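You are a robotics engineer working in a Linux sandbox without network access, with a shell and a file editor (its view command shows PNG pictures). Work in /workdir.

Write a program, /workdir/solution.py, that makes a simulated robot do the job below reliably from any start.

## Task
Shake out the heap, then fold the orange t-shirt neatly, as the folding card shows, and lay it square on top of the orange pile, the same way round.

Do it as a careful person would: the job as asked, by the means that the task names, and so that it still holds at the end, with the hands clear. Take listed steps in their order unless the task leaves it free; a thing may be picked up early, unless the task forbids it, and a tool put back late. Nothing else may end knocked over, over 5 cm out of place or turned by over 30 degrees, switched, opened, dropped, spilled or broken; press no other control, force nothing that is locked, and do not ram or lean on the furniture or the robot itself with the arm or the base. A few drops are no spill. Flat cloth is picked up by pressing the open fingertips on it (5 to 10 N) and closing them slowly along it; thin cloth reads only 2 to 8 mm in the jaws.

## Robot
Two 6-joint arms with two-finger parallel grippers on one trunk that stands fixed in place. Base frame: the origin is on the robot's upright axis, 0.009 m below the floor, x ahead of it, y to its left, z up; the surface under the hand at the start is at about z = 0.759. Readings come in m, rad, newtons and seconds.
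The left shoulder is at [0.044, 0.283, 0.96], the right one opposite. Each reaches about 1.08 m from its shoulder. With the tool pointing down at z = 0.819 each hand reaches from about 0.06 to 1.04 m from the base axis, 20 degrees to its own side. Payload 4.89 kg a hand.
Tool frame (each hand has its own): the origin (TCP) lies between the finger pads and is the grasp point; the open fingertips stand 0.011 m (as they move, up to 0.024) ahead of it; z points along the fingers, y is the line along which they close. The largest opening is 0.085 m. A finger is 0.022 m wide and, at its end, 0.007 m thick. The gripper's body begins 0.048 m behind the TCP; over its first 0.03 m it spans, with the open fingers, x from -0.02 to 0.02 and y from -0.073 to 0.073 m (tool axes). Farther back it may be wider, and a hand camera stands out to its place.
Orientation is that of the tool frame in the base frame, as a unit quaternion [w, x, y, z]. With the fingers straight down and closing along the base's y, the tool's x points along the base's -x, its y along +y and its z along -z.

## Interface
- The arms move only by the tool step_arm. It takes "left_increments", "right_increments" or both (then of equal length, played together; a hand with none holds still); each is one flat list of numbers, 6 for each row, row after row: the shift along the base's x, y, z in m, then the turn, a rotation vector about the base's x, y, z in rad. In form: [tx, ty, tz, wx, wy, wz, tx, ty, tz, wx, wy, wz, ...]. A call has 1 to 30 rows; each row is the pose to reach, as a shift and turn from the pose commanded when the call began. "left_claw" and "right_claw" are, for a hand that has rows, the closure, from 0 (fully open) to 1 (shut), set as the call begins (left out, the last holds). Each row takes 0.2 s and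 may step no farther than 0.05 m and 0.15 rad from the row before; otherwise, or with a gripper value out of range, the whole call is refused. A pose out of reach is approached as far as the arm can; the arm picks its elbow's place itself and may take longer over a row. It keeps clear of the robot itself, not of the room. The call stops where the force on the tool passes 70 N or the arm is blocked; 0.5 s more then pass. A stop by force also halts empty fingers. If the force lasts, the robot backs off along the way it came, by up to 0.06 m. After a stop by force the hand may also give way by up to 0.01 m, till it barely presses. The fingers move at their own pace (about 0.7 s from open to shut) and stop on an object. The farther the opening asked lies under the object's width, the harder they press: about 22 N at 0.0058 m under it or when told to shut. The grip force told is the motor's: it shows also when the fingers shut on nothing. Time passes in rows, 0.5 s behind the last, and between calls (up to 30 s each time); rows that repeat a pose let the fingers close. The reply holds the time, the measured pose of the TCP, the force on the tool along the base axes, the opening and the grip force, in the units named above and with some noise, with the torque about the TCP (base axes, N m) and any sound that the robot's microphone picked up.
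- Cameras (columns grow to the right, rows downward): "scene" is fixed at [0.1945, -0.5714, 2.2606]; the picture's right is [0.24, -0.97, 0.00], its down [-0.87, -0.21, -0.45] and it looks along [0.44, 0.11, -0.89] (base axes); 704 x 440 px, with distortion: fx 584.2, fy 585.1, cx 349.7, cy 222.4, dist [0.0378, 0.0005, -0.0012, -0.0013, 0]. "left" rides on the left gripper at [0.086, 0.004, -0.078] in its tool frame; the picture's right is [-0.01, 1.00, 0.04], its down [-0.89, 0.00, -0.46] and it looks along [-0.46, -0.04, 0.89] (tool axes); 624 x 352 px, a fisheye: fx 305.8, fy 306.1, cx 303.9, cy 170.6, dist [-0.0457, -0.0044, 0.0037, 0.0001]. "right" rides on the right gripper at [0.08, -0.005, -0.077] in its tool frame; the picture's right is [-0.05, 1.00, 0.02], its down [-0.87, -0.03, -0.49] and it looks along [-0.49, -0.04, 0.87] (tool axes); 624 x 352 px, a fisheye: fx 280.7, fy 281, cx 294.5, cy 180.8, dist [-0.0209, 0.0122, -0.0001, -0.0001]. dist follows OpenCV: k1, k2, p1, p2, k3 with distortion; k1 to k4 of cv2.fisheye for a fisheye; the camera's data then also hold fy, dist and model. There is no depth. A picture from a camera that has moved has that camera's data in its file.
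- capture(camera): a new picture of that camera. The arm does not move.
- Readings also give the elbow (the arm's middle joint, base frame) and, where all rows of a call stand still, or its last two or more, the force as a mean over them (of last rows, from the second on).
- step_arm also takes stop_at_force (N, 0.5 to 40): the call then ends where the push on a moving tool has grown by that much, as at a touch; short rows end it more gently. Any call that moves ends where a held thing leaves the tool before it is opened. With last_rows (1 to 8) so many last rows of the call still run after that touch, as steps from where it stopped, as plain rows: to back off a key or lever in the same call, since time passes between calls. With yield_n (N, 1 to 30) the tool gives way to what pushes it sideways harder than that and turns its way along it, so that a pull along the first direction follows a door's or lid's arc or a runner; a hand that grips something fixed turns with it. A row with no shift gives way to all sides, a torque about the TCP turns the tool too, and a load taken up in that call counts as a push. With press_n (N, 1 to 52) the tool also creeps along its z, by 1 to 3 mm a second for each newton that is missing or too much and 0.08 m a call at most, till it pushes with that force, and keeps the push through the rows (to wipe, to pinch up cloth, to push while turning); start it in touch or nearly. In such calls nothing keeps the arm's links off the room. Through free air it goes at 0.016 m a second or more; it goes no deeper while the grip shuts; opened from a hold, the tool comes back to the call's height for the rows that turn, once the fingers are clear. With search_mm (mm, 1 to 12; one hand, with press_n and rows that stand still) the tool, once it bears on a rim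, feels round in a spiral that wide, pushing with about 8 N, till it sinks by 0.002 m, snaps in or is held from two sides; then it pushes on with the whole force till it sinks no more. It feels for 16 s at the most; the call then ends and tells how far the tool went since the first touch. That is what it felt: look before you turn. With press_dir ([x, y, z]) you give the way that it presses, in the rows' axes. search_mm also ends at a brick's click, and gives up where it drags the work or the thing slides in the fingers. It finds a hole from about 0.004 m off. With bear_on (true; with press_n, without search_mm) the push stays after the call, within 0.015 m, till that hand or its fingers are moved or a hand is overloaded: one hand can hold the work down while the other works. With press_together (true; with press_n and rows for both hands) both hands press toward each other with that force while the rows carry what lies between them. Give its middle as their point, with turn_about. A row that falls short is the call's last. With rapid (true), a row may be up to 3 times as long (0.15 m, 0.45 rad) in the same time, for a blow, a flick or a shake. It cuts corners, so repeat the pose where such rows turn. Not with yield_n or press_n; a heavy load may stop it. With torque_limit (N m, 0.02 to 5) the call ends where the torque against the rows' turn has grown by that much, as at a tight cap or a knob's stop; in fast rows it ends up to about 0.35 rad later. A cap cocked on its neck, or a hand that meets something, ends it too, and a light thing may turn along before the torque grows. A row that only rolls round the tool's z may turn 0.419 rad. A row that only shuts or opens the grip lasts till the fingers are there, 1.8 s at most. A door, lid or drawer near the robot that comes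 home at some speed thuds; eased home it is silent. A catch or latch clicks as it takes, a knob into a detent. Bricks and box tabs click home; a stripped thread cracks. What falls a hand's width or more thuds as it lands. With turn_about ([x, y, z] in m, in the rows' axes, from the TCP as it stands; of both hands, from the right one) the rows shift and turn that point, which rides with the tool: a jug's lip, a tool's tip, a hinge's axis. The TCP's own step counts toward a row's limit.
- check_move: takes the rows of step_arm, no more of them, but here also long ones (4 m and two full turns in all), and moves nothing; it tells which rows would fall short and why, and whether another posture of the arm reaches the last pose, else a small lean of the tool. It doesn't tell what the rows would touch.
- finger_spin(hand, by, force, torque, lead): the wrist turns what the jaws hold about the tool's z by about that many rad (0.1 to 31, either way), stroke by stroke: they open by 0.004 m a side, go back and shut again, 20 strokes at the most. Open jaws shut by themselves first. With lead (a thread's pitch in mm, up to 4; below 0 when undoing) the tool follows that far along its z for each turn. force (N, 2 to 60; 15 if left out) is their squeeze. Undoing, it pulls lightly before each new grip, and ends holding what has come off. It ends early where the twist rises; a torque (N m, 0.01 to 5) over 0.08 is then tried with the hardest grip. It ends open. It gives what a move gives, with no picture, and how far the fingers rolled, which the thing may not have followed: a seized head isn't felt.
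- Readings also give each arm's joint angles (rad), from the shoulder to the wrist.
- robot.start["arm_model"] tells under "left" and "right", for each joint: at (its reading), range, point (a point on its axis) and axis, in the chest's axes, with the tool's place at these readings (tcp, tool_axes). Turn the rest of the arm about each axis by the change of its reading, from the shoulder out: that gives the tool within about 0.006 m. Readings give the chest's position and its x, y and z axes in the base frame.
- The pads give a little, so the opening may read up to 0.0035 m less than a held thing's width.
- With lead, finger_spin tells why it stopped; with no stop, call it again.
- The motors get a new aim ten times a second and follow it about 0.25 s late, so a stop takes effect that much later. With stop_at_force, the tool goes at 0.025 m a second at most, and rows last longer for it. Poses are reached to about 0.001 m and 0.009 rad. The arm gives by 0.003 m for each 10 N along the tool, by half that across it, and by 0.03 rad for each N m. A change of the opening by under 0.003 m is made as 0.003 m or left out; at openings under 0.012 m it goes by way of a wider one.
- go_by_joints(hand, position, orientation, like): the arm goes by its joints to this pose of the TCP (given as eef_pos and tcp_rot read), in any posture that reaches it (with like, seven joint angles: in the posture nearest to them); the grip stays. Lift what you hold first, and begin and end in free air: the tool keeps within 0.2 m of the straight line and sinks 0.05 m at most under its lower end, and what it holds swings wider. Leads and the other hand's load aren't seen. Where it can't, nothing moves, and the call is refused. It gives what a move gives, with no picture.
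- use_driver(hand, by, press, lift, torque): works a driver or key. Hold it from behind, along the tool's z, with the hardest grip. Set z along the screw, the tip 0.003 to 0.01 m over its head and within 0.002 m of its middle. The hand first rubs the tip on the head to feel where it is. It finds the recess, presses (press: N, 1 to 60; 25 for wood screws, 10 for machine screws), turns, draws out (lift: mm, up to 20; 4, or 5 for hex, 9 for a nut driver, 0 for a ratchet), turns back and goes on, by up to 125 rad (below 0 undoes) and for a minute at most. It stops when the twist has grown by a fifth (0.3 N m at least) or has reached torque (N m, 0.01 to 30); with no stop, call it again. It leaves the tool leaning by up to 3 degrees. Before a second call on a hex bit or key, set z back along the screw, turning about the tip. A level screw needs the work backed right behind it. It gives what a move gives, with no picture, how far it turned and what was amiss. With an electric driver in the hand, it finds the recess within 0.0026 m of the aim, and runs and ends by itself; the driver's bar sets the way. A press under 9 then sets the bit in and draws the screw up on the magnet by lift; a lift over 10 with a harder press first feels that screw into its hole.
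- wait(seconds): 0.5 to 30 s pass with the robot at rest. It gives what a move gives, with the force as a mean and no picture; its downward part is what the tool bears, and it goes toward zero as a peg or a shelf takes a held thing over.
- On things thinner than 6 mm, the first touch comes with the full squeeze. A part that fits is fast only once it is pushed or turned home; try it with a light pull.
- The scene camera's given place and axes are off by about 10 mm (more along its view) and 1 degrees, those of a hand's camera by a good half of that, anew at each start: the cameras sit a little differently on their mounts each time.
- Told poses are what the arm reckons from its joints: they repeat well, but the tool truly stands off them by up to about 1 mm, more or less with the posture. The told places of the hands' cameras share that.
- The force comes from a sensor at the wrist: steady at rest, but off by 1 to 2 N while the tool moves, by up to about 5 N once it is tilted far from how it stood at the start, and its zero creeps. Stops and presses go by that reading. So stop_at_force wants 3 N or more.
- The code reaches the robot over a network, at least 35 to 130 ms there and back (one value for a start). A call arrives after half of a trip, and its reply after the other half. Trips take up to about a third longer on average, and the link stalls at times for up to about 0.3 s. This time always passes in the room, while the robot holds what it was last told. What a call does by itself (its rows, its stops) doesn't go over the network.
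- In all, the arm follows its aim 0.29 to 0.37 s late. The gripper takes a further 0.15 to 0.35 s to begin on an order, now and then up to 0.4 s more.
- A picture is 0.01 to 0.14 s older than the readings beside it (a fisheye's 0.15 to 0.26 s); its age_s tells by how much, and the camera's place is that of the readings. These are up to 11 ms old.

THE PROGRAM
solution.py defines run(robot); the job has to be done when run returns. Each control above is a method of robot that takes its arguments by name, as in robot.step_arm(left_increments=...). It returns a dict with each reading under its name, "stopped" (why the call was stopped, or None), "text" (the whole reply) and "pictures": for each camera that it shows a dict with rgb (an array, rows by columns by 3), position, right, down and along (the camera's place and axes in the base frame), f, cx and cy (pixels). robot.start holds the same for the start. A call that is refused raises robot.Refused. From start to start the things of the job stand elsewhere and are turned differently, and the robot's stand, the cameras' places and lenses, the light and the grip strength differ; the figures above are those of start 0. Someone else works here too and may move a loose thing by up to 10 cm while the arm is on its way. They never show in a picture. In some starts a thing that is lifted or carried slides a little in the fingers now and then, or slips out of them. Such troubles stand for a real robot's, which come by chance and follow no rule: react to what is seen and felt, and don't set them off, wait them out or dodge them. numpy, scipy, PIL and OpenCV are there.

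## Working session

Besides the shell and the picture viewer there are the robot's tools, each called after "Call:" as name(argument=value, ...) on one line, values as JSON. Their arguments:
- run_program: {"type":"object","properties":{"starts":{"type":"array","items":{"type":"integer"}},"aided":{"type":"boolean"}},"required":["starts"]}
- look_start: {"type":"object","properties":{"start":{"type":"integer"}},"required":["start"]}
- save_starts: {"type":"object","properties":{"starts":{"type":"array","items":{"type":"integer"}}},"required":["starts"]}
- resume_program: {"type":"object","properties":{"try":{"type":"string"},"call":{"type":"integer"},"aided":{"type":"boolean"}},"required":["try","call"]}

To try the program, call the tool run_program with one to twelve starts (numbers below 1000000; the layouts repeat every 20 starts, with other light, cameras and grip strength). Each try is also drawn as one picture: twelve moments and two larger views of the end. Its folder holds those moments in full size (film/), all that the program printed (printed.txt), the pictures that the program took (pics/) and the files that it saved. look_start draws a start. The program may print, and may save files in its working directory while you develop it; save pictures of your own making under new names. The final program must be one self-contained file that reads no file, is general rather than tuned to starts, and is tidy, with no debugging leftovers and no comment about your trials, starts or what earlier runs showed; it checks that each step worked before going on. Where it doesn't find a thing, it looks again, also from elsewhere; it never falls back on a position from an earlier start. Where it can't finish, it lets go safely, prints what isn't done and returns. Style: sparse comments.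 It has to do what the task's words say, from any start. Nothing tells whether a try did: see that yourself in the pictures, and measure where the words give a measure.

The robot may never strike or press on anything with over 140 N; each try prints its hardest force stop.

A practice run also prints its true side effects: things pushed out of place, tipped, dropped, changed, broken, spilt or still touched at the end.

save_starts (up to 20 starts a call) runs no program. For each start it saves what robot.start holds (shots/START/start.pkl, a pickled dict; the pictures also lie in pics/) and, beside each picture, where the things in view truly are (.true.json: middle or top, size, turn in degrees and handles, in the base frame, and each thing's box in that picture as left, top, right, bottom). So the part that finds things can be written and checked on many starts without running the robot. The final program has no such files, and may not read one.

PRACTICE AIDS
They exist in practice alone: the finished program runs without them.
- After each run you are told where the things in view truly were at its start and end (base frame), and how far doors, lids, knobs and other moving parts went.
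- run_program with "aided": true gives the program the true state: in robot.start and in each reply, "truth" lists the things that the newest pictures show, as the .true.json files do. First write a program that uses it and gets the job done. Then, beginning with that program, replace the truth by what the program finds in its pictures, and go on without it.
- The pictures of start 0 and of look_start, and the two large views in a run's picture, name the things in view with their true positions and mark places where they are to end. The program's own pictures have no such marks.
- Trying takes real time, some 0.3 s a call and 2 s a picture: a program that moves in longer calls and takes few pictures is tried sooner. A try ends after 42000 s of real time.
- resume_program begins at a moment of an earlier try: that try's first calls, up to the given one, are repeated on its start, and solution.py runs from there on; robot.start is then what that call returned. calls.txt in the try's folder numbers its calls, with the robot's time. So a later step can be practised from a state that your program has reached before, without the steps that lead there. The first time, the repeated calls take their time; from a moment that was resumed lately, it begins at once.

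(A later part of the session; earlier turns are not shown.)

View /workdir/pics/all0.png

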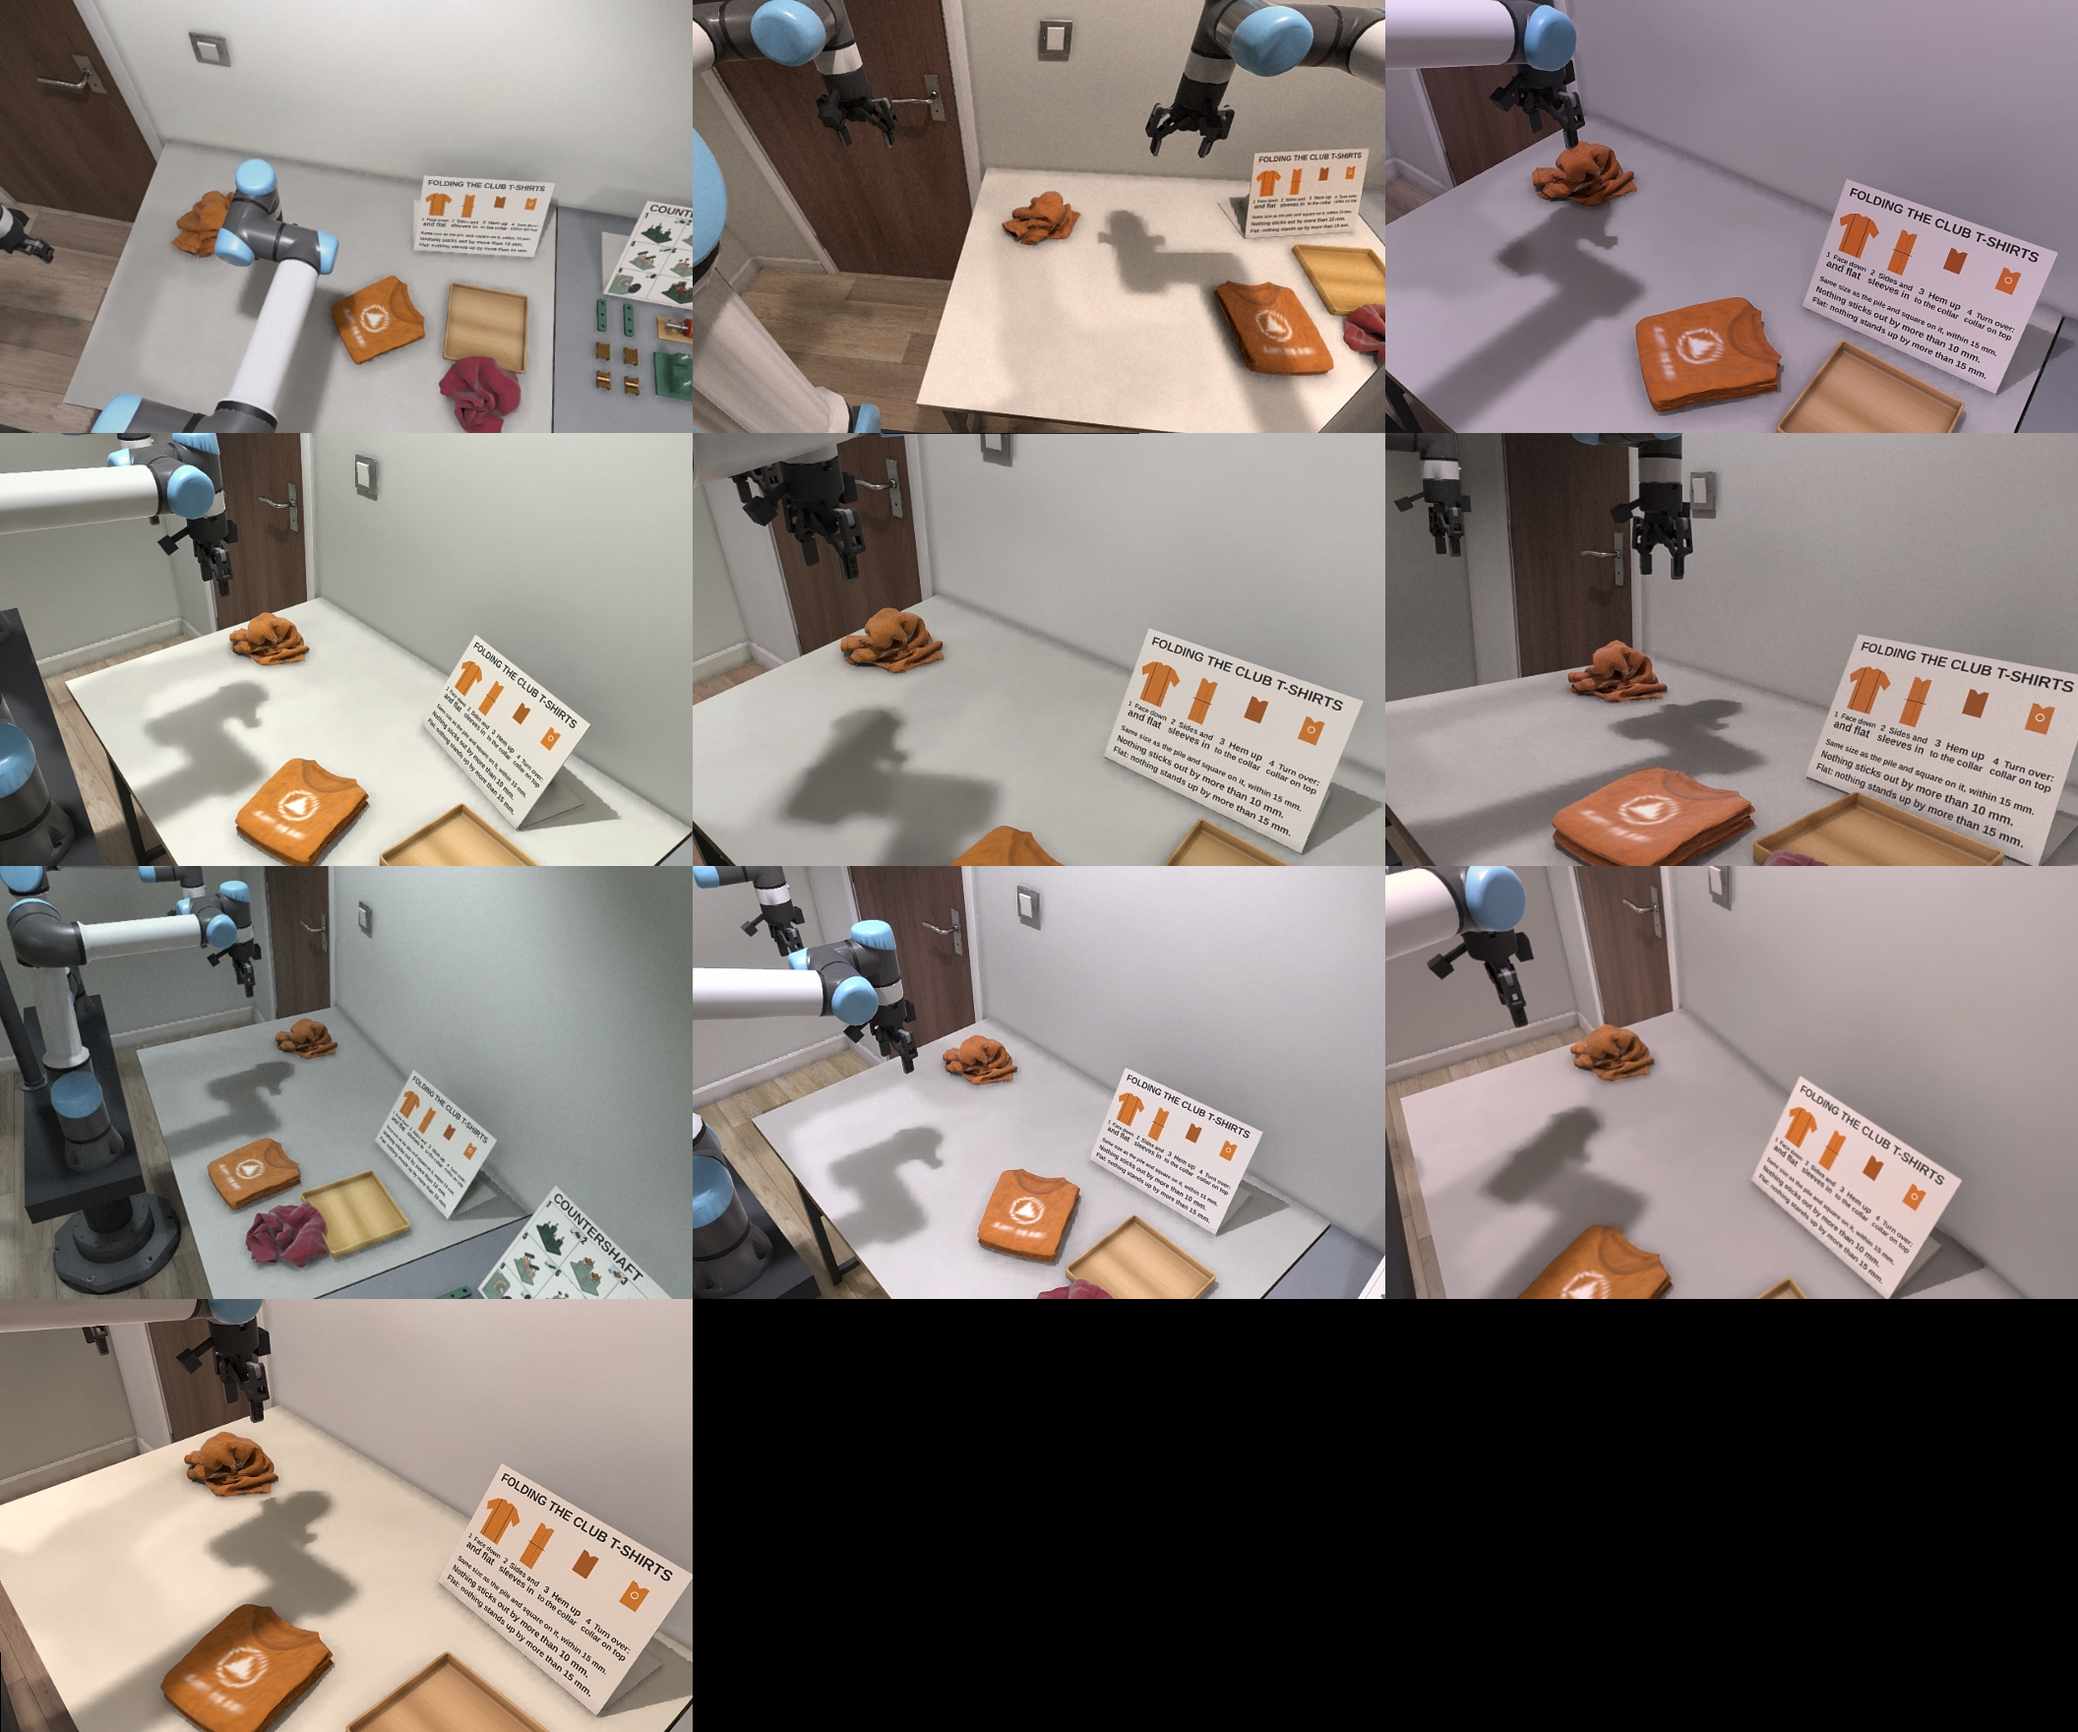

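View /workdir/pics/all1.png

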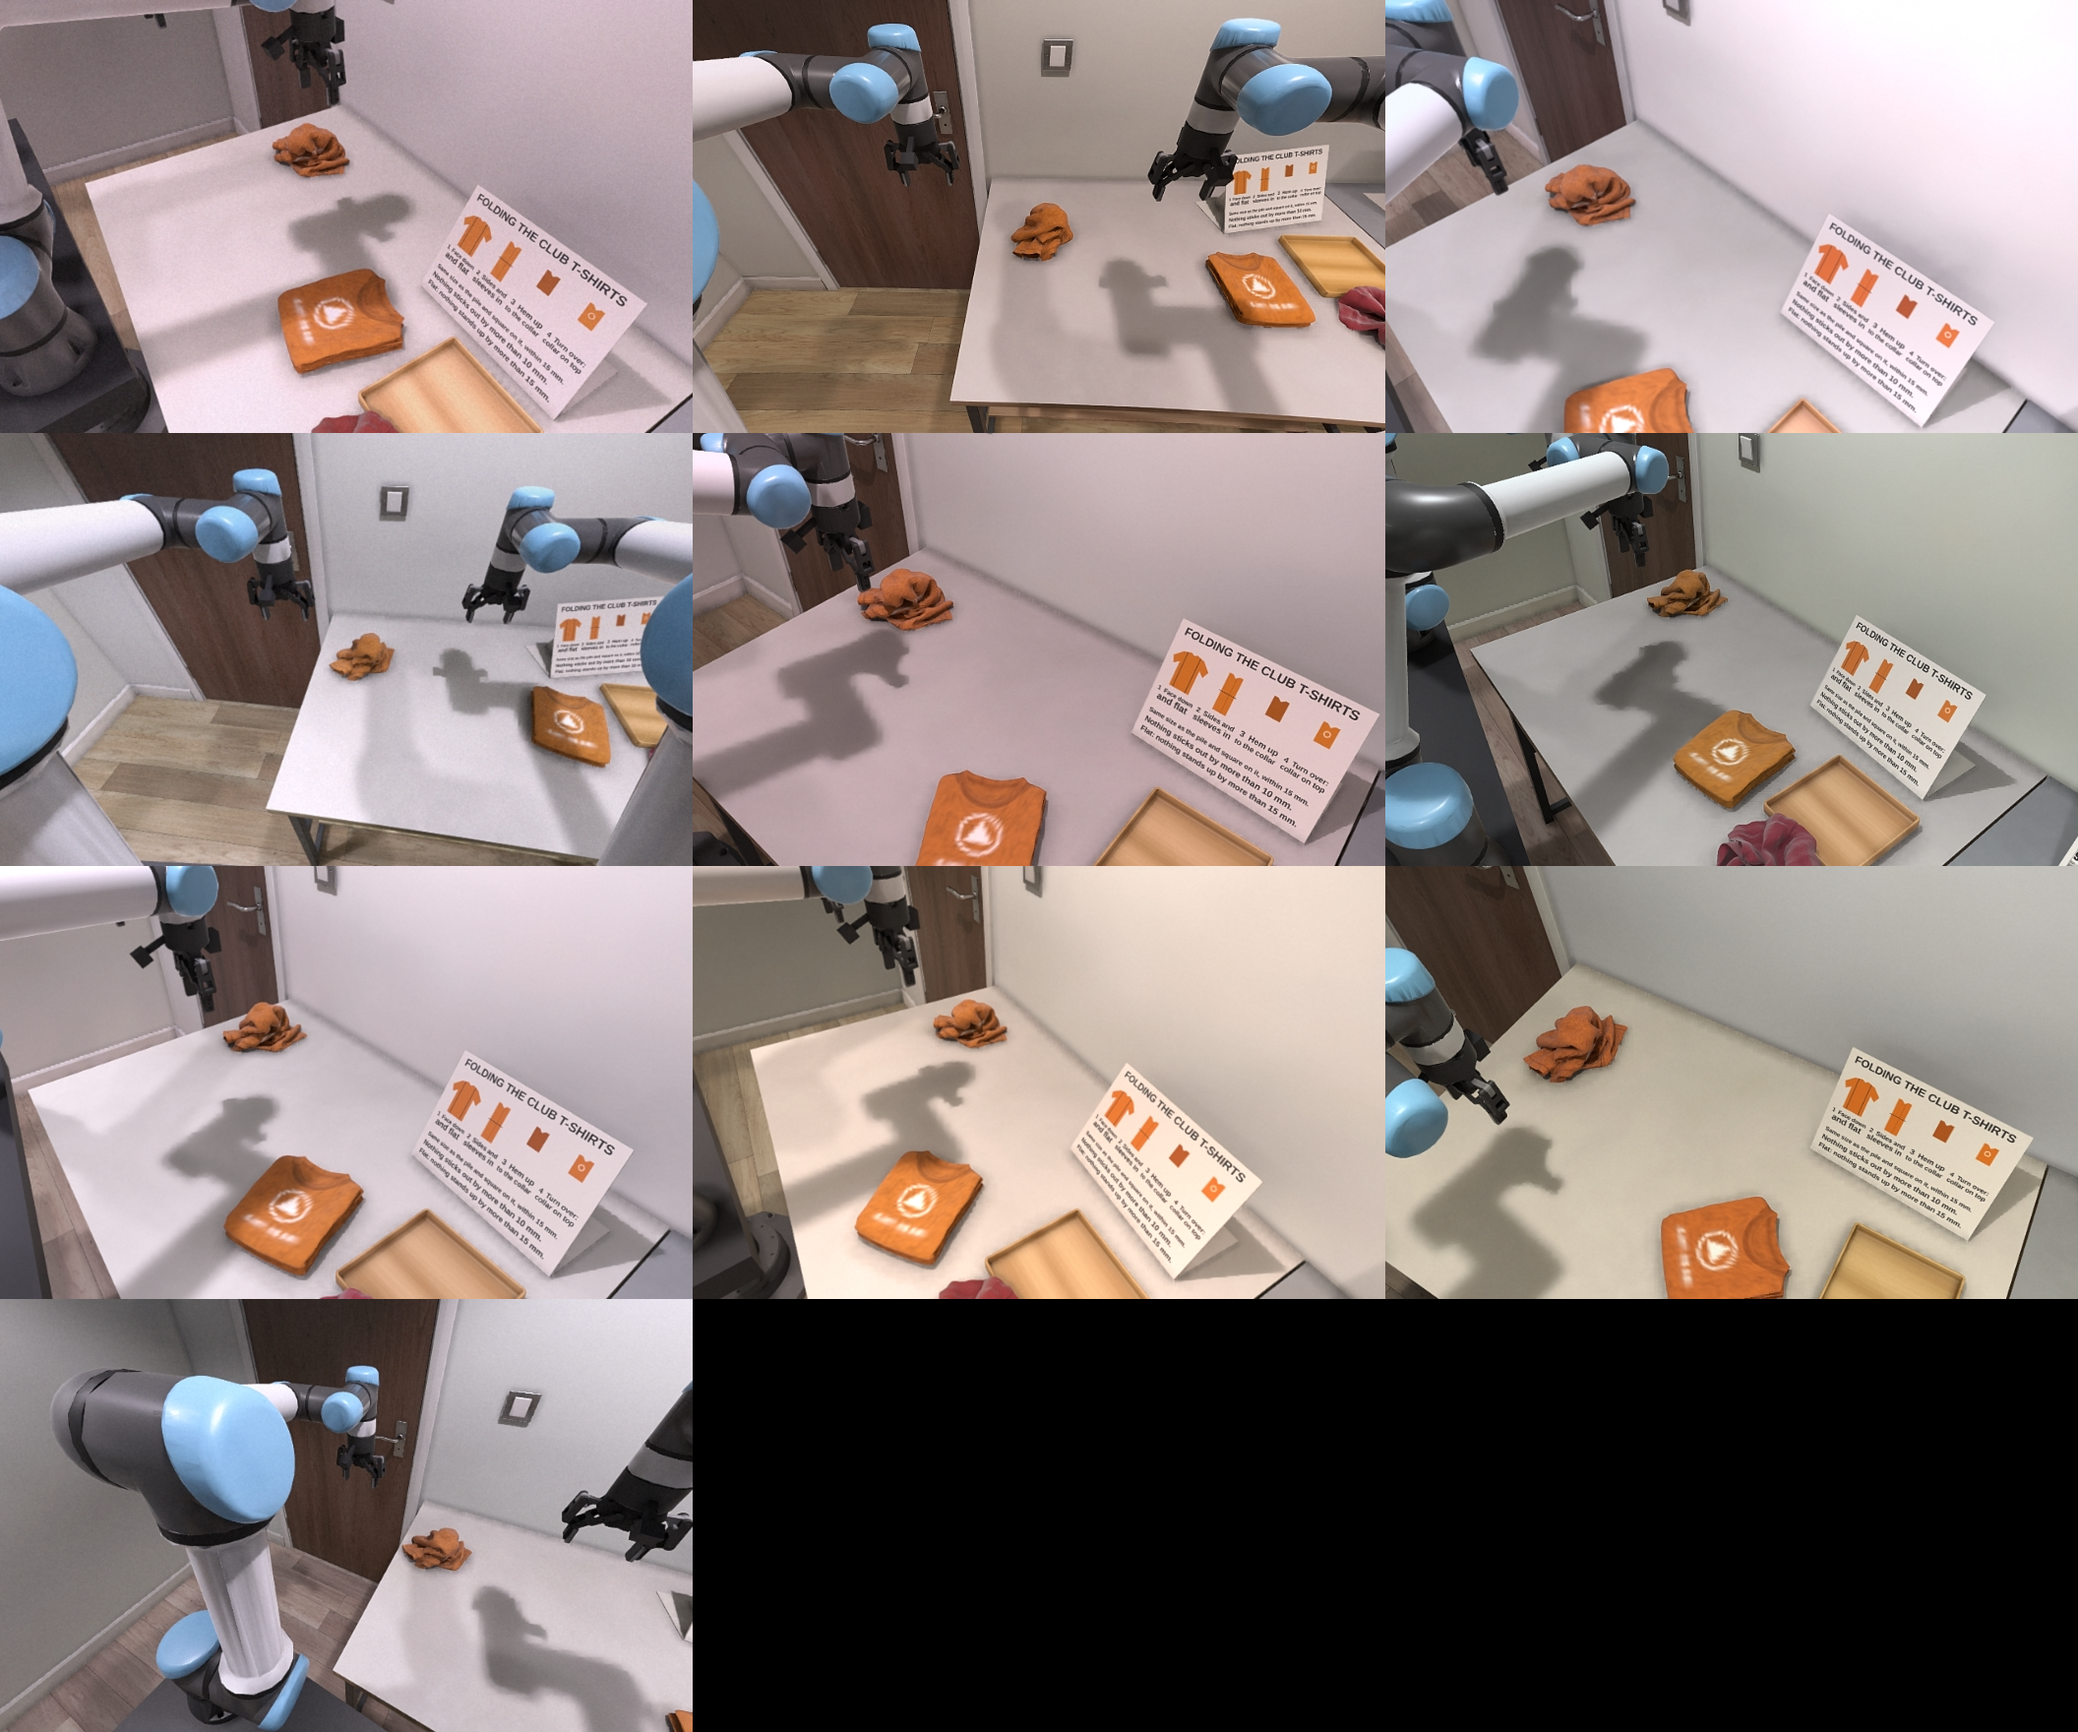

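```bash
cd /workdir && python3 -c "
from PIL import Image
a=Image.open('shots/5/pics/000_scene.png').crop((410,190,704,440)).resize((882,750),Image.LANCZOS)
b=Image.open('shots/9/pics/000_scene.png').crop((140,110,390,440)).resize((568,750),Image.LANCZOS)
W=Image.new('RGB',(1450,750));W.paste(a,(0,0));W.paste(b,(882,0));W.save('pics/card.png')
"
python3 -c "
import pickle,numpy as np
for i in range(20):
    d=pickle.load(open(f'shots/{i}/start.pkl','rb'))
    print(i,d['left_eef_pos'],d['right_eef_pos'],d['chest position'], d.get('head pan, tilt'))
    for c,p in d['pictures'].items(): print('   ',c,p['position'],p['along'],p['f'],p['rgb'].shape,p['model'])
"
```

```text
0 [0.5107, 0.231, 1.0333] [0.6822, -0.2843, 1.0436] [0.0001, 0.0, 0.9602] None
    scene [ 0.1945 -0.5714  2.2606] [ 0.4416  0.1074 -0.8907] 584.2 (440, 704, 3) radial
    right [ 0.6034 -0.2893  1.1208] [ 0.4876 -0.0405 -0.8722] 280.7 (352, 624, 3) fisheye
    left [0.4252 0.2351 1.1095] [ 0.4561 -0.0387 -0.8891] 305.8 (352, 624, 3) fisheye
1 [0.6047, 0.3885, 1.1141] [0.6199, -0.2522, 1.1083] [0.0001, -0.0002, 0.9601] [0.079, 0.77]
    scene [0.0065 0.0073 1.4997] [ 0.7154  0.0561 -0.6964] 344.6 (440, 704, 3) radial
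    right [ 0.5395 -0.255   1.1882] [ 0.4429 -0.0673 -0.8941] 294.0 (352, 624, 3) fisheye
    left [0.5203 0.392  1.1902] [ 0.4847 -0.0481 -0.8734] 291.6 (352, 624, 3) fisheye
2 [0.6881, 0.2552, 1.0396] [0.6108, -0.2868, 1.014] [-0.0, -0.0, 0.96] None
    scene [ 0.0352 -1.0692  1.5745] [ 0.6127  0.4624 -0.641 ] 626.3 (440, 704, 3) radial
    right [ 0.5348 -0.2902  1.0905] [ 0.3707 -0.025  -0.9285] 289.6 (352, 624, 3) fisheye
    left [0.6093 0.2524 1.1137] [ 0.4194 -0.03   -0.9072] 282.3 (352, 624, 3) fisheye
3 [0.514, 0.2243, 1.1144] [0.5142, -0.2245, 1.1038] [0.0, -0.0, 0.9598] None
    scene [ 0.1619 -1.2991  1.6246] [ 0.4416  0.7203 -0.5349] 601.9 (440, 704, 3) radial
    right [ 0.4301 -0.2251  1.1814] [ 0.4503  0.0694 -0.8902] 300.5 (352, 624, 3) fisheye
    left [0.4341 0.2296 1.1902] [ 0.5036 -0.0234 -0.8637] 294.5 (352, 624, 3) fisheye
4 [0.5878, 0.3335, 1.0979] [0.4716, -0.0531, 1.1122] [0.0002, 0.0001, 0.96] None
    scene [ 0.0338 -0.7747  1.4545] [ 0.667   0.5234 -0.5302] 595.9 (440, 704, 3) radial
    right [ 0.387  -0.0547  1.1911] [ 0.3915 -0.0324 -0.9196] 297.5 (352, 624, 3) fisheye
    left [0.5023 0.3339 1.1746] [ 0.3725 -0.0233 -0.9278] 288.1 (352, 624, 3) fisheye
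5 [0.5034, 0.2478, 1.0539] [0.682, -0.3052, 1.0475] [0.0001, 0.0003, 0.9602] None
    scene [ 0.0286 -1.1784  1.1523] [ 0.6624  0.7036 -0.2574] 618.4 (440, 704, 3) radial
    right [ 0.6072 -0.3036  1.1256] [ 0.4089  0.0603 -0.9106] 294.5 (352, 624, 3) fisheye
    left [0.4236 0.2466 1.1273] [ 0.3506  0.0551 -0.9349] 280.4 (352, 624, 3) fisheye
6 [0.5294, 0.1861, 1.1027] [0.5646, -0.236, 1.1105] [0.0, -0.0002, 0.9598] None
    scene [ 0.1901 -1.7834  1.909 ] [ 0.3127  0.7571 -0.5736] 607.9 (440, 704, 3) radial
    right [ 0.4913 -0.2336  1.1836] [ 0.416   0.0183 -0.9091] 293.0 (352, 624, 3) fisheye
    left [0.4466 0.1795 1.1802] [ 0.4633 -0.0443 -0.8851] 277.2 (352, 624, 3) fisheye
7 [0.5313, 0.1784, 1.0871] [0.5077, -0.3577, 1.0308] [-0.0002, 0.0, 0.96] None
    scene [ 0.0273 -1.3309  1.7316] [ 0.5623  0.5793 -0.5901] 595.9 (440, 704, 3) radial
    right [ 0.4303 -0.3575  1.1101] [ 0.3644  0.0014 -0.9313] 289.4 (352, 624, 3) fisheye
    left [0.4484 0.1726 1.1657] [ 0.3604 -0.0533 -0.9312] 283.1 (352, 624, 3) fisheye
8 [0.4774, 0.3825, 1.103] [0.4735, -0.0253, 1.117] [-0.0, -0.0001, 0.96] None
    scene [ 0.3766 -0.8695  1.5416] [ 0.4414  0.6355 -0.6335] 508.3 (440, 704, 3) radial
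    right [ 0.3973 -0.0286  1.1939] [ 0.4226 -0.0459 -0.9051] 300.0 (352, 624, 3) fisheye
    left [0.3967 0.3844 1.1787] [ 0.4918 -0.0669 -0.8681] 303.2 (352, 624, 3) fisheye
9 [0.5563, 0.3168, 1.0291] [0.6565, -0.1883, 1.0494] [-0.0001, -0.0001, 0.9599] None
    scene [ 0.2682 -1.0296  1.4965] [ 0.4588  0.6516 -0.604 ] 590.0 (440, 704, 3) radial
    right [ 0.5728 -0.1869  1.1292] [ 0.3889  0.0525 -0.9198] 282.7 (352, 624, 3) fisheye
    left [0.4787 0.3142 1.1047] [ 0.4505  0.0338 -0.8922] 287.5 (352, 624, 3) fisheye
10 [0.5385, 0.155, 1.1175] [0.6405, -0.4213, 1.1163] [0.0001, 0.0003, 0.96] None
    scene [ 0.2018 -1.1412  1.5324] [ 0.458   0.6026 -0.6535] 493.8 (440, 704, 3) radial
    right [ 0.5608 -0.4243  1.1957] [ 0.4961  0.0133 -0.8681] 282.4 (352, 624, 3) fisheye
    left [0.4628 0.16   1.191 ] [ 0.4279  0.0354 -0.9031] 297.8 (352, 624, 3) fisheye
11 [0.6218, 0.2097, 1.0584] [0.5258, -0.3156, 1.0814] [0.0, 0.0, 0.96] [-0.044, 0.752]
    scene [ 0.0077 -0.0041  1.5014] [ 0.7289 -0.032  -0.6839] 334.4 (440, 704, 3) radial
    right [ 0.4528 -0.318   1.1558] [ 0.4596  0.0074 -0.8881] 314.5 (352, 624, 3) fisheye
    left [0.5359 0.2072 1.136 ] [ 0.3558 -0.0572 -0.9328] 273.6 (352, 624, 3) fisheye
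12 [0.5478, 0.5178, 1.0556] [0.4741, 0.0012, 1.1158] [-0.0001, -0.0, 0.96] None
    scene [ 0.3541 -0.7754  1.7   ] [ 0.4461  0.5135 -0.7331] 546.4 (440, 704, 3) radial
    right [ 0.4002 -0.0049  1.19  ] [ 0.4217 -0.0118 -0.9067] 289.7 (352, 624, 3) fisheye
    left [0.4642 0.5192 1.1314] [ 0.4153 -0.0394 -0.9088] 293.9 (352, 624, 3) fisheye
13 [0.6121, 0.2204, 1.0644] [0.6782, -0.2876, 1.0239] [0.0001, 0.0, 0.96] [0.049, 0.74]
    scene [0.0084 0.0046 1.5027] [ 0.7381  0.0356 -0.6737] 302.1 (440, 704, 3) radial
    right [ 0.5977 -0.2838  1.0995] [ 0.4819  0.0635 -0.8739] 275.1 (352, 624, 3) fisheye
    left [0.535  0.2173 1.1394] [ 0.4596 -0.0221 -0.8879] 284.8 (352, 624, 3) fisheye
14 [0.5519, 0.0961, 1.0246] [0.5821, -0.3932, 1.0214] [0.0, -0.0001, 0.9597] None
    scene [ 0.1943 -1.2586  1.6179] [ 0.543   0.5435 -0.6401] 602.3 (440, 704, 3) radial
    right [ 0.5043 -0.3916  1.0957] [ 0.4994 -0.052  -0.8648] 291.0 (352, 624, 3) fisheye
    left [0.4707 0.0969 1.1016] [ 0.4576 -0.0077 -0.8891] 274.4 (352, 624, 3) fisheye
15 [0.5826, 0.4991, 1.058] [0.56, -0.0172, 1.0941] [-0.0, 0.0002, 0.96] None
    scene [ 0.1711 -1.1346  1.662 ] [ 0.4243  0.7025 -0.5714] 590.0 (440, 704, 3) radial
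    right [ 0.4855 -0.0197  1.1724] [ 0.4792  0.0255 -0.8774] 294.7 (352, 624, 3) fisheye
    left [0.4995 0.5027 1.1309] [ 0.3939 -0.0384 -0.9184] 309.7 (352, 624, 3) fisheye
16 [0.5503, 0.5635, 1.0767] [0.5548, -0.0794, 1.0816] [0.0, -0.0001, 0.96] None
    scene [ 0.3154 -0.9344  1.4873] [ 0.4345  0.6934 -0.5748] 507.6 (440, 704, 3) radial
    right [ 0.4797 -0.074   1.1616] [ 0.4561  0.0698 -0.8872] 298.0 (352, 624, 3) fisheye
    left [0.4699 0.5707 1.1525] [ 0.4691  0.042  -0.8822] 283.9 (352, 624, 3) fisheye
17 [0.6623, 0.2829, 1.0278] [0.597, -0.3221, 1.1099] [-0.0, 0.0001, 0.9599] None
    scene [ 0.2723 -1.1514  1.5464] [ 0.4538  0.6172 -0.6428] 452.9 (440, 704, 3) radial
    right [ 0.523  -0.317   1.1835] [ 0.3972  0.0405 -0.9168] 287.3 (352, 624, 3) fisheye
    left [0.5836 0.2777 1.1009] [ 0.3779 -0.0491 -0.9245] 297.2 (352, 624, 3) fisheye
18 [0.549, 0.1143, 1.123] [0.5434, -0.3532, 1.0648] [-0.0001, 0.0, 0.9601] None
    scene [ 0.3283 -0.9721  1.834 ] [ 0.5004  0.3061 -0.8099] 607.9 (440, 704, 3) radial
    right [ 0.4695 -0.3505  1.138 ] [ 0.3793 -0.055  -0.9237] 285.9 (352, 624, 3) fisheye
    left [0.4696 0.1138 1.1968] [ 0.4492  0.0291 -0.8929] 283.3 (352, 624, 3) fisheye
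19 [0.6152, 0.378, 1.0521] [0.5367, -0.1607, 1.1234] [-0.0, -0.0002, 0.96] [0.517, 0.712]
    scene [-0.0026  0.0473  1.5052] [ 0.6585  0.3734 -0.6535] 277.9 (440, 704, 3) radial
    right [ 0.4593 -0.1597  1.1983] [ 3.873e-01 -4.000e-04 -9.220e-01] 303.6 (352, 624, 3) fisheye
    left [0.536  0.3743 1.125 ] [ 0.3561  0.0523 -0.933 ] 298.5 (352, 624, 3) fisheye
```

View /workdir/pics/card.png

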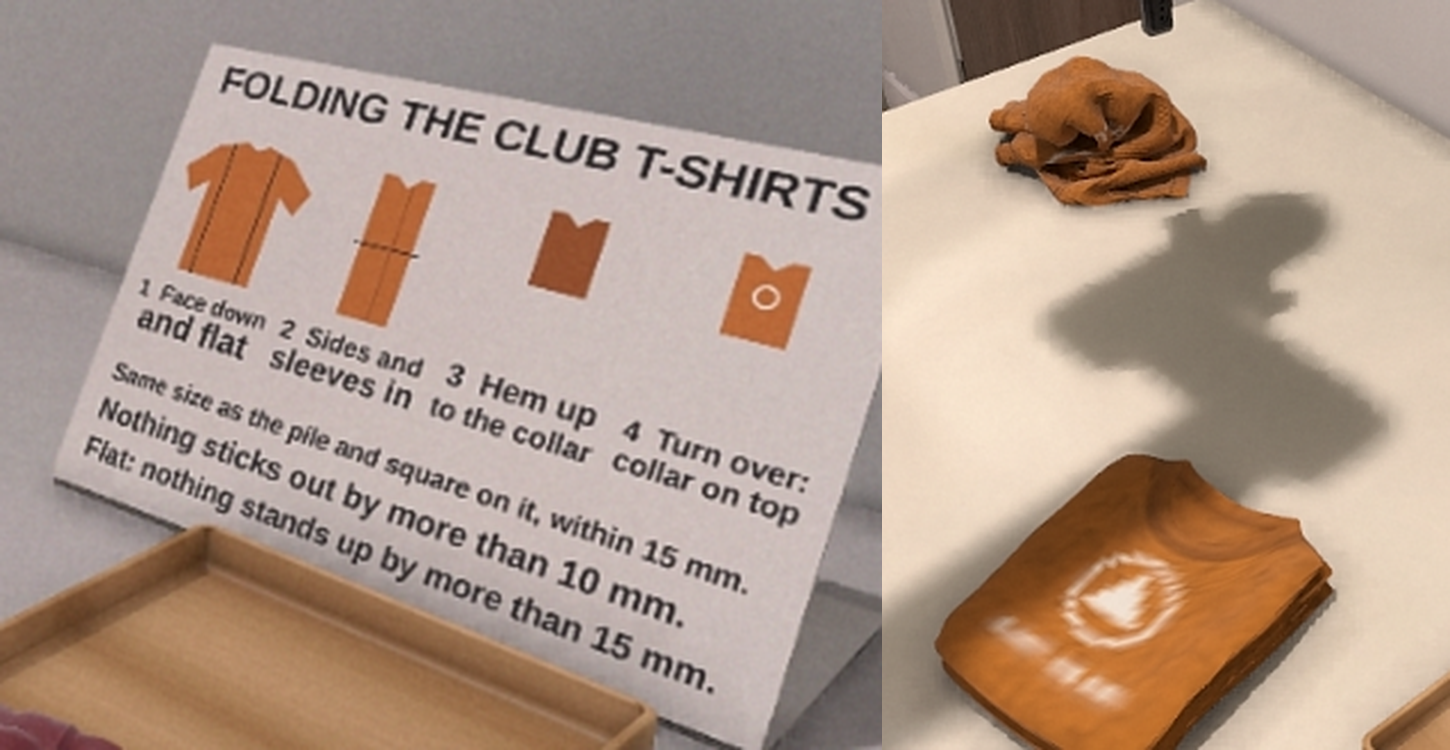

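```bash
mkdir -p /workdir/dev && cd /workdir/dev && cat > cam.py <<'EOF'
import numpy as np
import cv2
from scipy.spatial.transform import Rotation as Rot


def cam_axes(pic):
    return np.array([pic["right"], pic["down"], pic["along"]], float)


def project(pic, pts):
    q = (np.asarray(pts, float) - np.asarray(pic["position"], float)) @ cam_axes(pic).T
    d = np.asarray(pic.get("dist", np.zeros(5)), float)
    if pic.get("model") == "fisheye":
        r = np.hypot(q[..., 0], q[..., 1]) + 1e-12
        t = np.arctan2(r, q[..., 2])
        s = t * (1 + d[0] * t**2 + d[1] * t**4 + d[2] * t**6 + d[3] * t**8) / r
        x, y, ok = q[..., 0] * s, q[..., 1] * s, t < 1.3
    else:
        z = np.maximum(q[..., 2], 1e-6)
        a, b = q[..., 0] / z, q[..., 1] / z
        r2 = np.minimum(a * a + b * b, 9.0)
        k = 1 + d[0] * r2 + d[1] * r2**2 + d[4] * r2**3
        x = a * k + 2 * d[2] * a * b + d[3] * (r2 + 2 * a * a)
        y = b * k + d[2] * (r2 + 2 * b * b) + 2 * d[3] * a * b
        ok = (q[..., 2] > 0.02) & (r2 < 3.0)
    uv = np.stack([pic["f"] * x + pic["cx"], pic.get("fy", pic["f"]) * y + pic["cy"]], -1)
    return np.where(ok[..., None], uv, -1e4)


def rays(pic, uv):
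    uv = np.asarray(uv, float).reshape(-1, 1, 2)
    K = np.array([[pic["f"], 0, pic["cx"]], [0, pic.get("fy", pic["f"]), pic["cy"]], [0, 0, 1]], float)
    d = np.asarray(pic.get("dist", np.zeros(5)), float)
    if pic.get("model") == "fisheye":
        n = cv2.fisheye.undistortPoints(uv, K, d[:4])
    else:
        n = cv2.undistortPoints(uv, K, d)
    v = np.c_[n.reshape(-1, 2), np.ones(len(uv))] @ cam_axes(pic)
    return v / np.linalg.norm(v, axis=1, keepdims=True)


def ortho(pic, z, x0=0.15, x1=1.15, y0=-1.0, y1=0.6, res=0.002):
    xs = np.arange(x1, x0, -res)
    ys = np.arange(y1, y0, -res)
    X, Y = np.meshgrid(xs, ys, indexing="ij")
    uv = project(pic, np.stack([X, Y, np.full_like(X, z)], -1)).astype(np.float32)
    return cv2.remap(np.asarray(pic["rgb"], np.uint8), uv[..., 0], uv[..., 1], cv2.INTER_LINEAR)
EOF
python3 -c "
import pickle,json,numpy as np,cv2
from cam import *
from PIL import Image
ims=[]
for i in [0,1,3,6,7,10,13,15,16,17,18,19]:
    d=pickle.load(open(f'../shots/{i}/start.pkl','rb'))
    t=json.load(open(f'../shots/{i}/pics/000_scene.true.json'))['things'][0]
    z=t['own_corners'][2][2]-0.002
    o=ortho(d['pictures']['scene'],z,res=0.004,x0=0.1,x1=1.2,y0=-1.2,y1=0.6).copy()
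    for x in np.arange(0.2,1.2,0.2): cv2.line(o,(0,int((1.2-x)/0.004)),(450,int((1.2-x)/0.004)),(0,0,255),1)
    for y in np.arange(-1,0.6,0.2): cv2.line(o,(int((0.6-y)/0.004),0),(int((0.6-y)/0.004),275),(0,255,0) if abs(y)<.01 else (0,0,255),1)
    cv2.putText(o,str(i),(5,20),0,0.7,(255,255,0),2)
    ims.append(o)
Image.fromarray(np.vstack([np.hstack(ims[k*3:k*3+3]) for k in range(4)])).save('../pics/o.png')
"
```

```text
(no output)
```

View /workdir/pics/o.png

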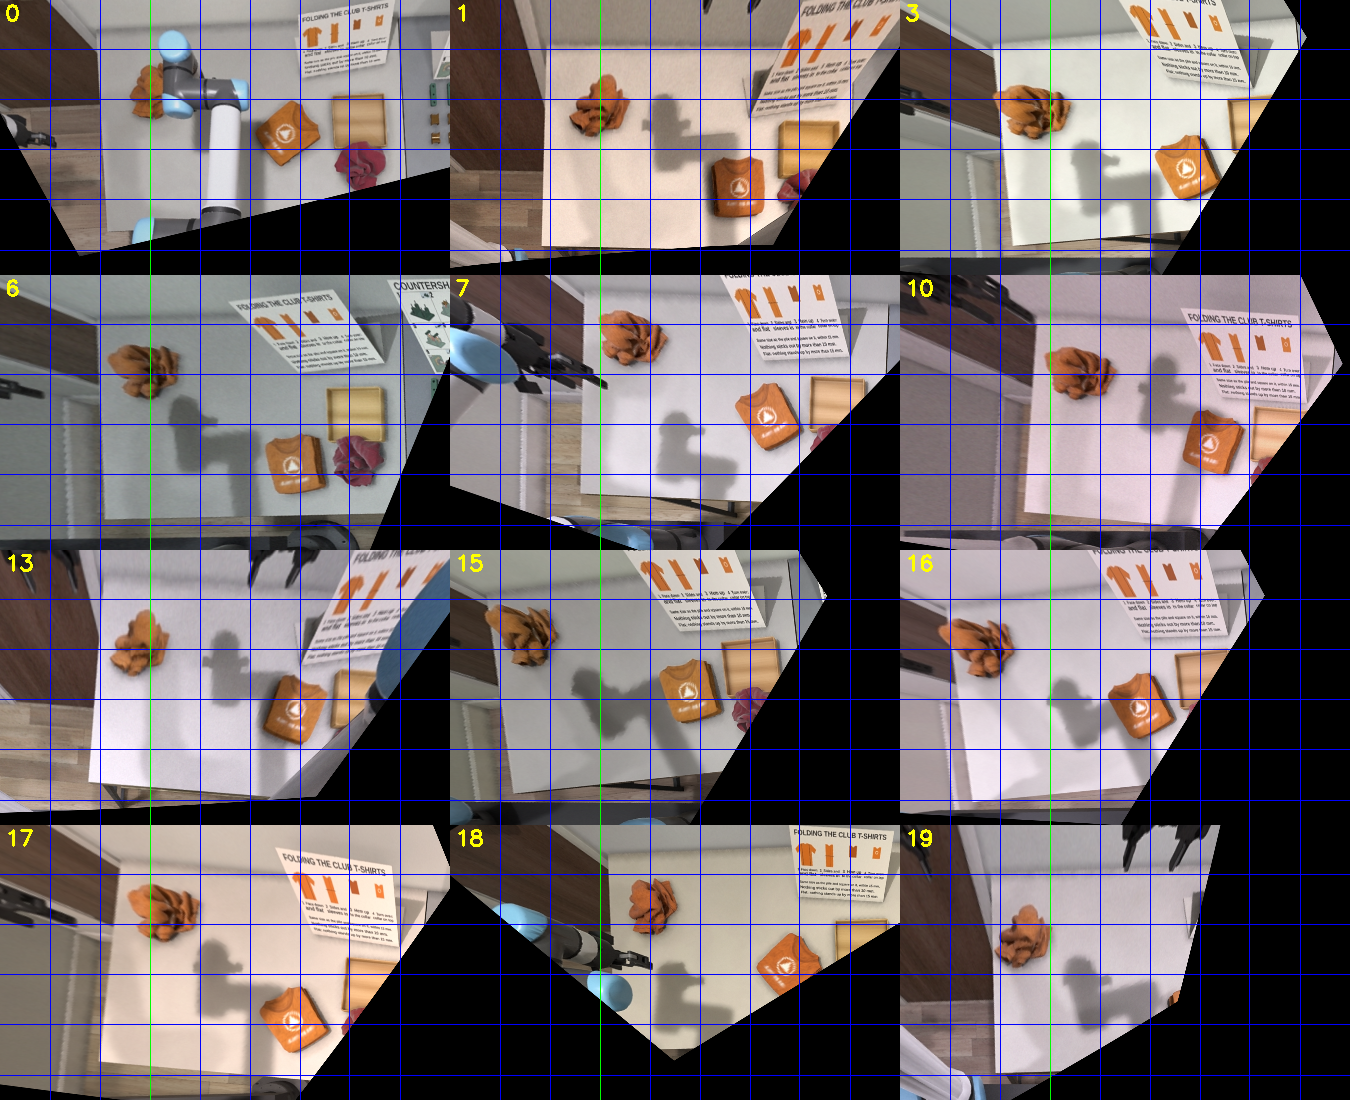

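```bash
cd /workdir/dev && cat > mot.py <<'EOF'


HANDS = ("left", "right")
DOWN = np.diag([-1.0, 1.0, -1.0])


def rotv(v):
    return Rot.from_rotvec(np.asarray(v, float)).as_matrix()


def down(yaw=0.0, lean=(0.0, 0.0)):
    """Fingers down, turned by yaw; the tips lean toward the level vector lean by its length."""
    return rotv([lean[1], -lean[0], 0]) @ rotv([0, 0, yaw]) @ DOWN


class Arms:
    def __init__(self, robot):
        self.robot = robot
        self.now = robot.start
        self.aim = {h: self.pose(h) for h in HANDS}

    def pose(self, h):
        w, x, y, z = self.now[h + "_tcp_rot"]
        return np.array(self.now[h + "_eef_pos"], float), Rot.from_quat([x, y, z, w]).as_matrix()

    def width(self, h):
        return self.now[h + "_grip_width"]

    def force(self, h):
        return np.array(self.now[h + "_contact_force"], float)

    def rows(self, paths, claw=None, **opts):
        n = max(len(p) for p in paths.values())
        paths = {h: list(p) + [p[-1]] * (n - len(p)) for h, p in paths.items()}
        for i in range(0, n, 30):
            args = dict(opts)
            for h, path in paths.items():
                p0, R0 = self.aim[h]
                args[h + "_increments"] = [float(v) for p, R in path[i:i + 30]
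                                           for v in (*(p - p0), *Rot.from_matrix(R @ R0.T).as_rotvec())]
                if claw and h in claw and i == 0:
                    args[h + "_claw"] = float(claw[h])
            self.now = self.robot.step_arm(**args)
            for h, path in paths.items():
                self.aim[h] = path[i:i + 30][-1]
                if self.now["stopped"] or "press_n" in opts or np.linalg.norm(self.pose(h)[0] - self.aim[h][0]) > 0.006:
                    self.aim[h] = self.pose(h)
            if self.now["stopped"]:
                return False
        return True

    def line(self, goals, step=0.045, turn=0.14, start=None):
        start = start or self.aim
        n, spin = 1, {}
        for h, (p, R) in goals.items():
            spin[h] = Rot.from_matrix(R @ start[h][1].T).as_rotvec()
            n = max(n, int(np.ceil(np.linalg.norm(p - start[h][0]) / step)), int(np.ceil(np.linalg.norm(spin[h]) / turn)))
        return {h: [(start[h][0] + (np.asarray(p) - start[h][0]) * k / n, rotv(spin[h] * k / n) @ start[h][1]) for k in range(1, n + 1)]
                for h, (p, R) in goals.items()}

    def go(self, goals, step=0.045, turn=0.14, **opts):
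        goals = {h: (np.asarray(p, float), self.aim[h][1] if R is None else R) for h, (p, R) in goals.items()}
        return self.rows(self.line(goals, step, turn), **opts)

    def grip(self, claw, n=1, **opts):
        return self.rows({h: [self.aim[h]] * n for h in claw}, claw=claw, **opts)

    def look(self, cam):
        self.now = self.robot.capture(camera=cam) if False else self.now
        r = self.robot.capture(camera=cam)
        self.last = r
        return r["pictures"][cam]
EOF
cat > e1.py <<'EOF'

import time
def run(robot):
    A = Arms(robot)
    def say(s):
        print('==', s, round(time.time() - t0, 1), A.now.keys() if s=='a' else '', list(A.now.get('pictures', {}).keys()))
        print(A.now['text'])
        print(A.now.get('truth'))
    t0 = time.time()
    T = robot.start['truth']
    print(T)
    sh = [t for t in T if t['name'] == 'orange t-shirt'][0]
    c = np.array(sh['centre']); top = sh['top_z']
    A.go({'right': ([0.5, -0.25, 1.3], down()), 'left': ([c[0], c[1], top + 0.1], down())})
    say('a')
    A.look('right'); print(A.last['text'], A.last.keys()); A.look('left'); A.look('scene')
    say('b')
    A.go({'left': ([c[0], c[1], top - 0.03], None)})
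    say('c')
    A.grip({'left': 1})
    say('d')
    A.look('left')
    A.go({'left': ([0.6, -0.05, 1.3], None), 'right': ([0.4, -0.45, 1.1], down(1.0))})
    say('e')
    A.look('right'); A.look('left'); A.look('scene'); print(A.last.get('truth'))
    say('f')
EOF
cat > mk.sh <<'EOF'
#!/bin/bash
cd /workdir/dev; cat "$@" > ../solution.py; python3 -m py_compile ../solution.py; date
EOF
chmod +x mk.sh; ./mk.sh cam.py mot.py e1.py
```

```text
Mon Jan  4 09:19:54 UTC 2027
```

Call:
run_program(starts=[1], aided=true)

```text
start 1: the program ran to its end; ended at 12 s after 11 calls; force stops 0; side effects: club tee is still touched; picture: runs/003_start1/film.png
truly, at the start (base frame, m): orange t-shirt middle [0.742, 0.011, 0.79], its own corners (two of the hem, then the upper outer ends) [[0.82, -0.002, 0.76], [0.748, 0.006, 0.76], [0.716, 0.118, 0.759], [0.778, -0.076, 0.759]], the middle of its top edge [0.666, 0.052, 0.763], 20% lying open; folded orange t-shirt middle [0.441, -0.507, 0.788]
truly, at the end (base frame, m): orange t-shirt middle [0.622, -0.049, 1.171], its own corners (two of the hem, then the upper outer ends) [[0.684, -0.032, 1.117], [0.63, -0.06, 1.153], [0.593, 0.0, 1.083], [0.71, -0.054, 1.03]], the middle of its top edge [0.527, -0.041, 1.091], 14% lying open; folded orange t-shirt middle [0.441, -0.507, 0.788]; folded orange t-shirt middle [0.441, -0.507, 0.768]; light switch rocker middle [1.002, 0.005, 1.201], turned to 7.0 degrees (shut -7.0, open 7.0)
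truly, parts that move: light switch rocker turns from -7 (shut) to 7 (open) degrees: 7 at the start, 7 to 7 on the way, 7 at the end
.583, 0.79], [0.533, -0.597, 0.794], [0.527, -0.412, 0.795]], 'top_z': 0.799}, {'name': 'folded orange t-shirt', 'centre': [0.441, -0.507, 0.768], 'corners': [[0.325, -0.444, 0.771], [0.33, -0.583, 0.771], [0.533, -0.597, 0.775], [0.526, -0.412, 0.776]], 'top_z': 0.778}, {'name': 'light switch rocker', 'centre': [1.002, 0.005, 1.201], 'handles': [[1.003, 0.005, 1.181]], 'moves': 'turns', 'axis': [-0.02, -1.0, 0.0], 'pivot': [1.004, 0.005, 1.201], 'now': 7.0, 'shut_open': [-7.0, 7.0]}]
== f 115.1  []
time_s: 12.1
left_eef_pos: [0.6082, -0.0448, 1.2674]
left_tcp_rot: [0.002, 0.001, 1.0, -0.002]
left_contact_force: [0.1, 0.1, -0.6]
left_torque: [-0.04, 0.03, 0.0]
left_grip_width: 0.0064
left_gripper_force: 21.9
left_joint angles: [0.515, 0.824, 0.0, 0.019, 0.848, 1.569, 0.515]
left_elbow: [0.3278, 0.2601, 1.2491]
left hand out of reach, approached as far as the arm can: row 11 (row 11: joint 3 at its end (1 is at the shoulder); short by 0.034 m and 0.0 rad)
right_eef_pos: [0.3999, -0.4501, 1.1]
right_tcp_rot: [-0.001, -0.479, 0.878, 0.0]
right_contact_force: [0.9, 1.1, -1.0]
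right_torque: [-0.16, 0.13, -0.01]
right_grip_width: 0.0852
right_gripper_force: 0.0
right_joint angles: [-0.49, -0.431, 0.0, 2.012, 1.58, 1.573, -1.489]
right_elbow: [-0.093, -0.33, 1.3461]
left joints allow a turn about the tool's z of: [3.491, -2.443]
right joints allow a turn about the tool's z of: [4.538, -1.571]
chest position: [0.0001, -0.0002, 0.9601]
chest axes: [[1.0, -0.0001, 0.0], [0.0001, 1.0, 0.0], [0.0, 0.0, 1.0]]
head pan, tilt: [0.079, 0.77]
[{'name': 'orange t-shirt', 'centre': [0.623, -0.049, 1.171], 'corners': [[0.527, -0.042, 1.091], [0.651, -0.119, 1.051], [0.734, -0.026, 1.117], [0.579, 0.011, 1.089]], 'top_z': 1.29, 'own_corners': [[0.684, -0.032, 1.117], [0.63, -0.059, 1.153], [0.593, 0.0, 1.082], [0.711, -0.053, 1.031]], 'lies_open': 0.14, 'neck': [0.527, -0.042, 1.091]}, {'name': 'folded orange t-shirt', 'centre': [0.441, -0.507, 0.788], 'corners': [[0.325, -0.444, 0.79], [0.33, -0.583, 0.79], [0.533, -0.597, 0.794], [0.527, -0.412, 0.795]], 'top_z': 0.799}, {'name': 'folded orange t-shirt', 'centre': [0.441, -0.507, 0.768], 'corners': [[0.325, -0.444, 0.771], [0.33, -0.583, 0.771], [0.533, -0.597, 0.775], [0.526, -0.412, 0.776]], 'top_z': 0.778}, {'name': 'light switch rocker', 'centre': [1.002, 0.005, 1.201], 'handles': [[1.003, 0.005, 1.181]], 'moves': 'turns', 'axis': [-0.02, -1.0, 0.0], 'pivot': [1.004, 0.005, 1.201], 'now': 7.0, 'shut_open': [-7.0, 7.0]}]
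```

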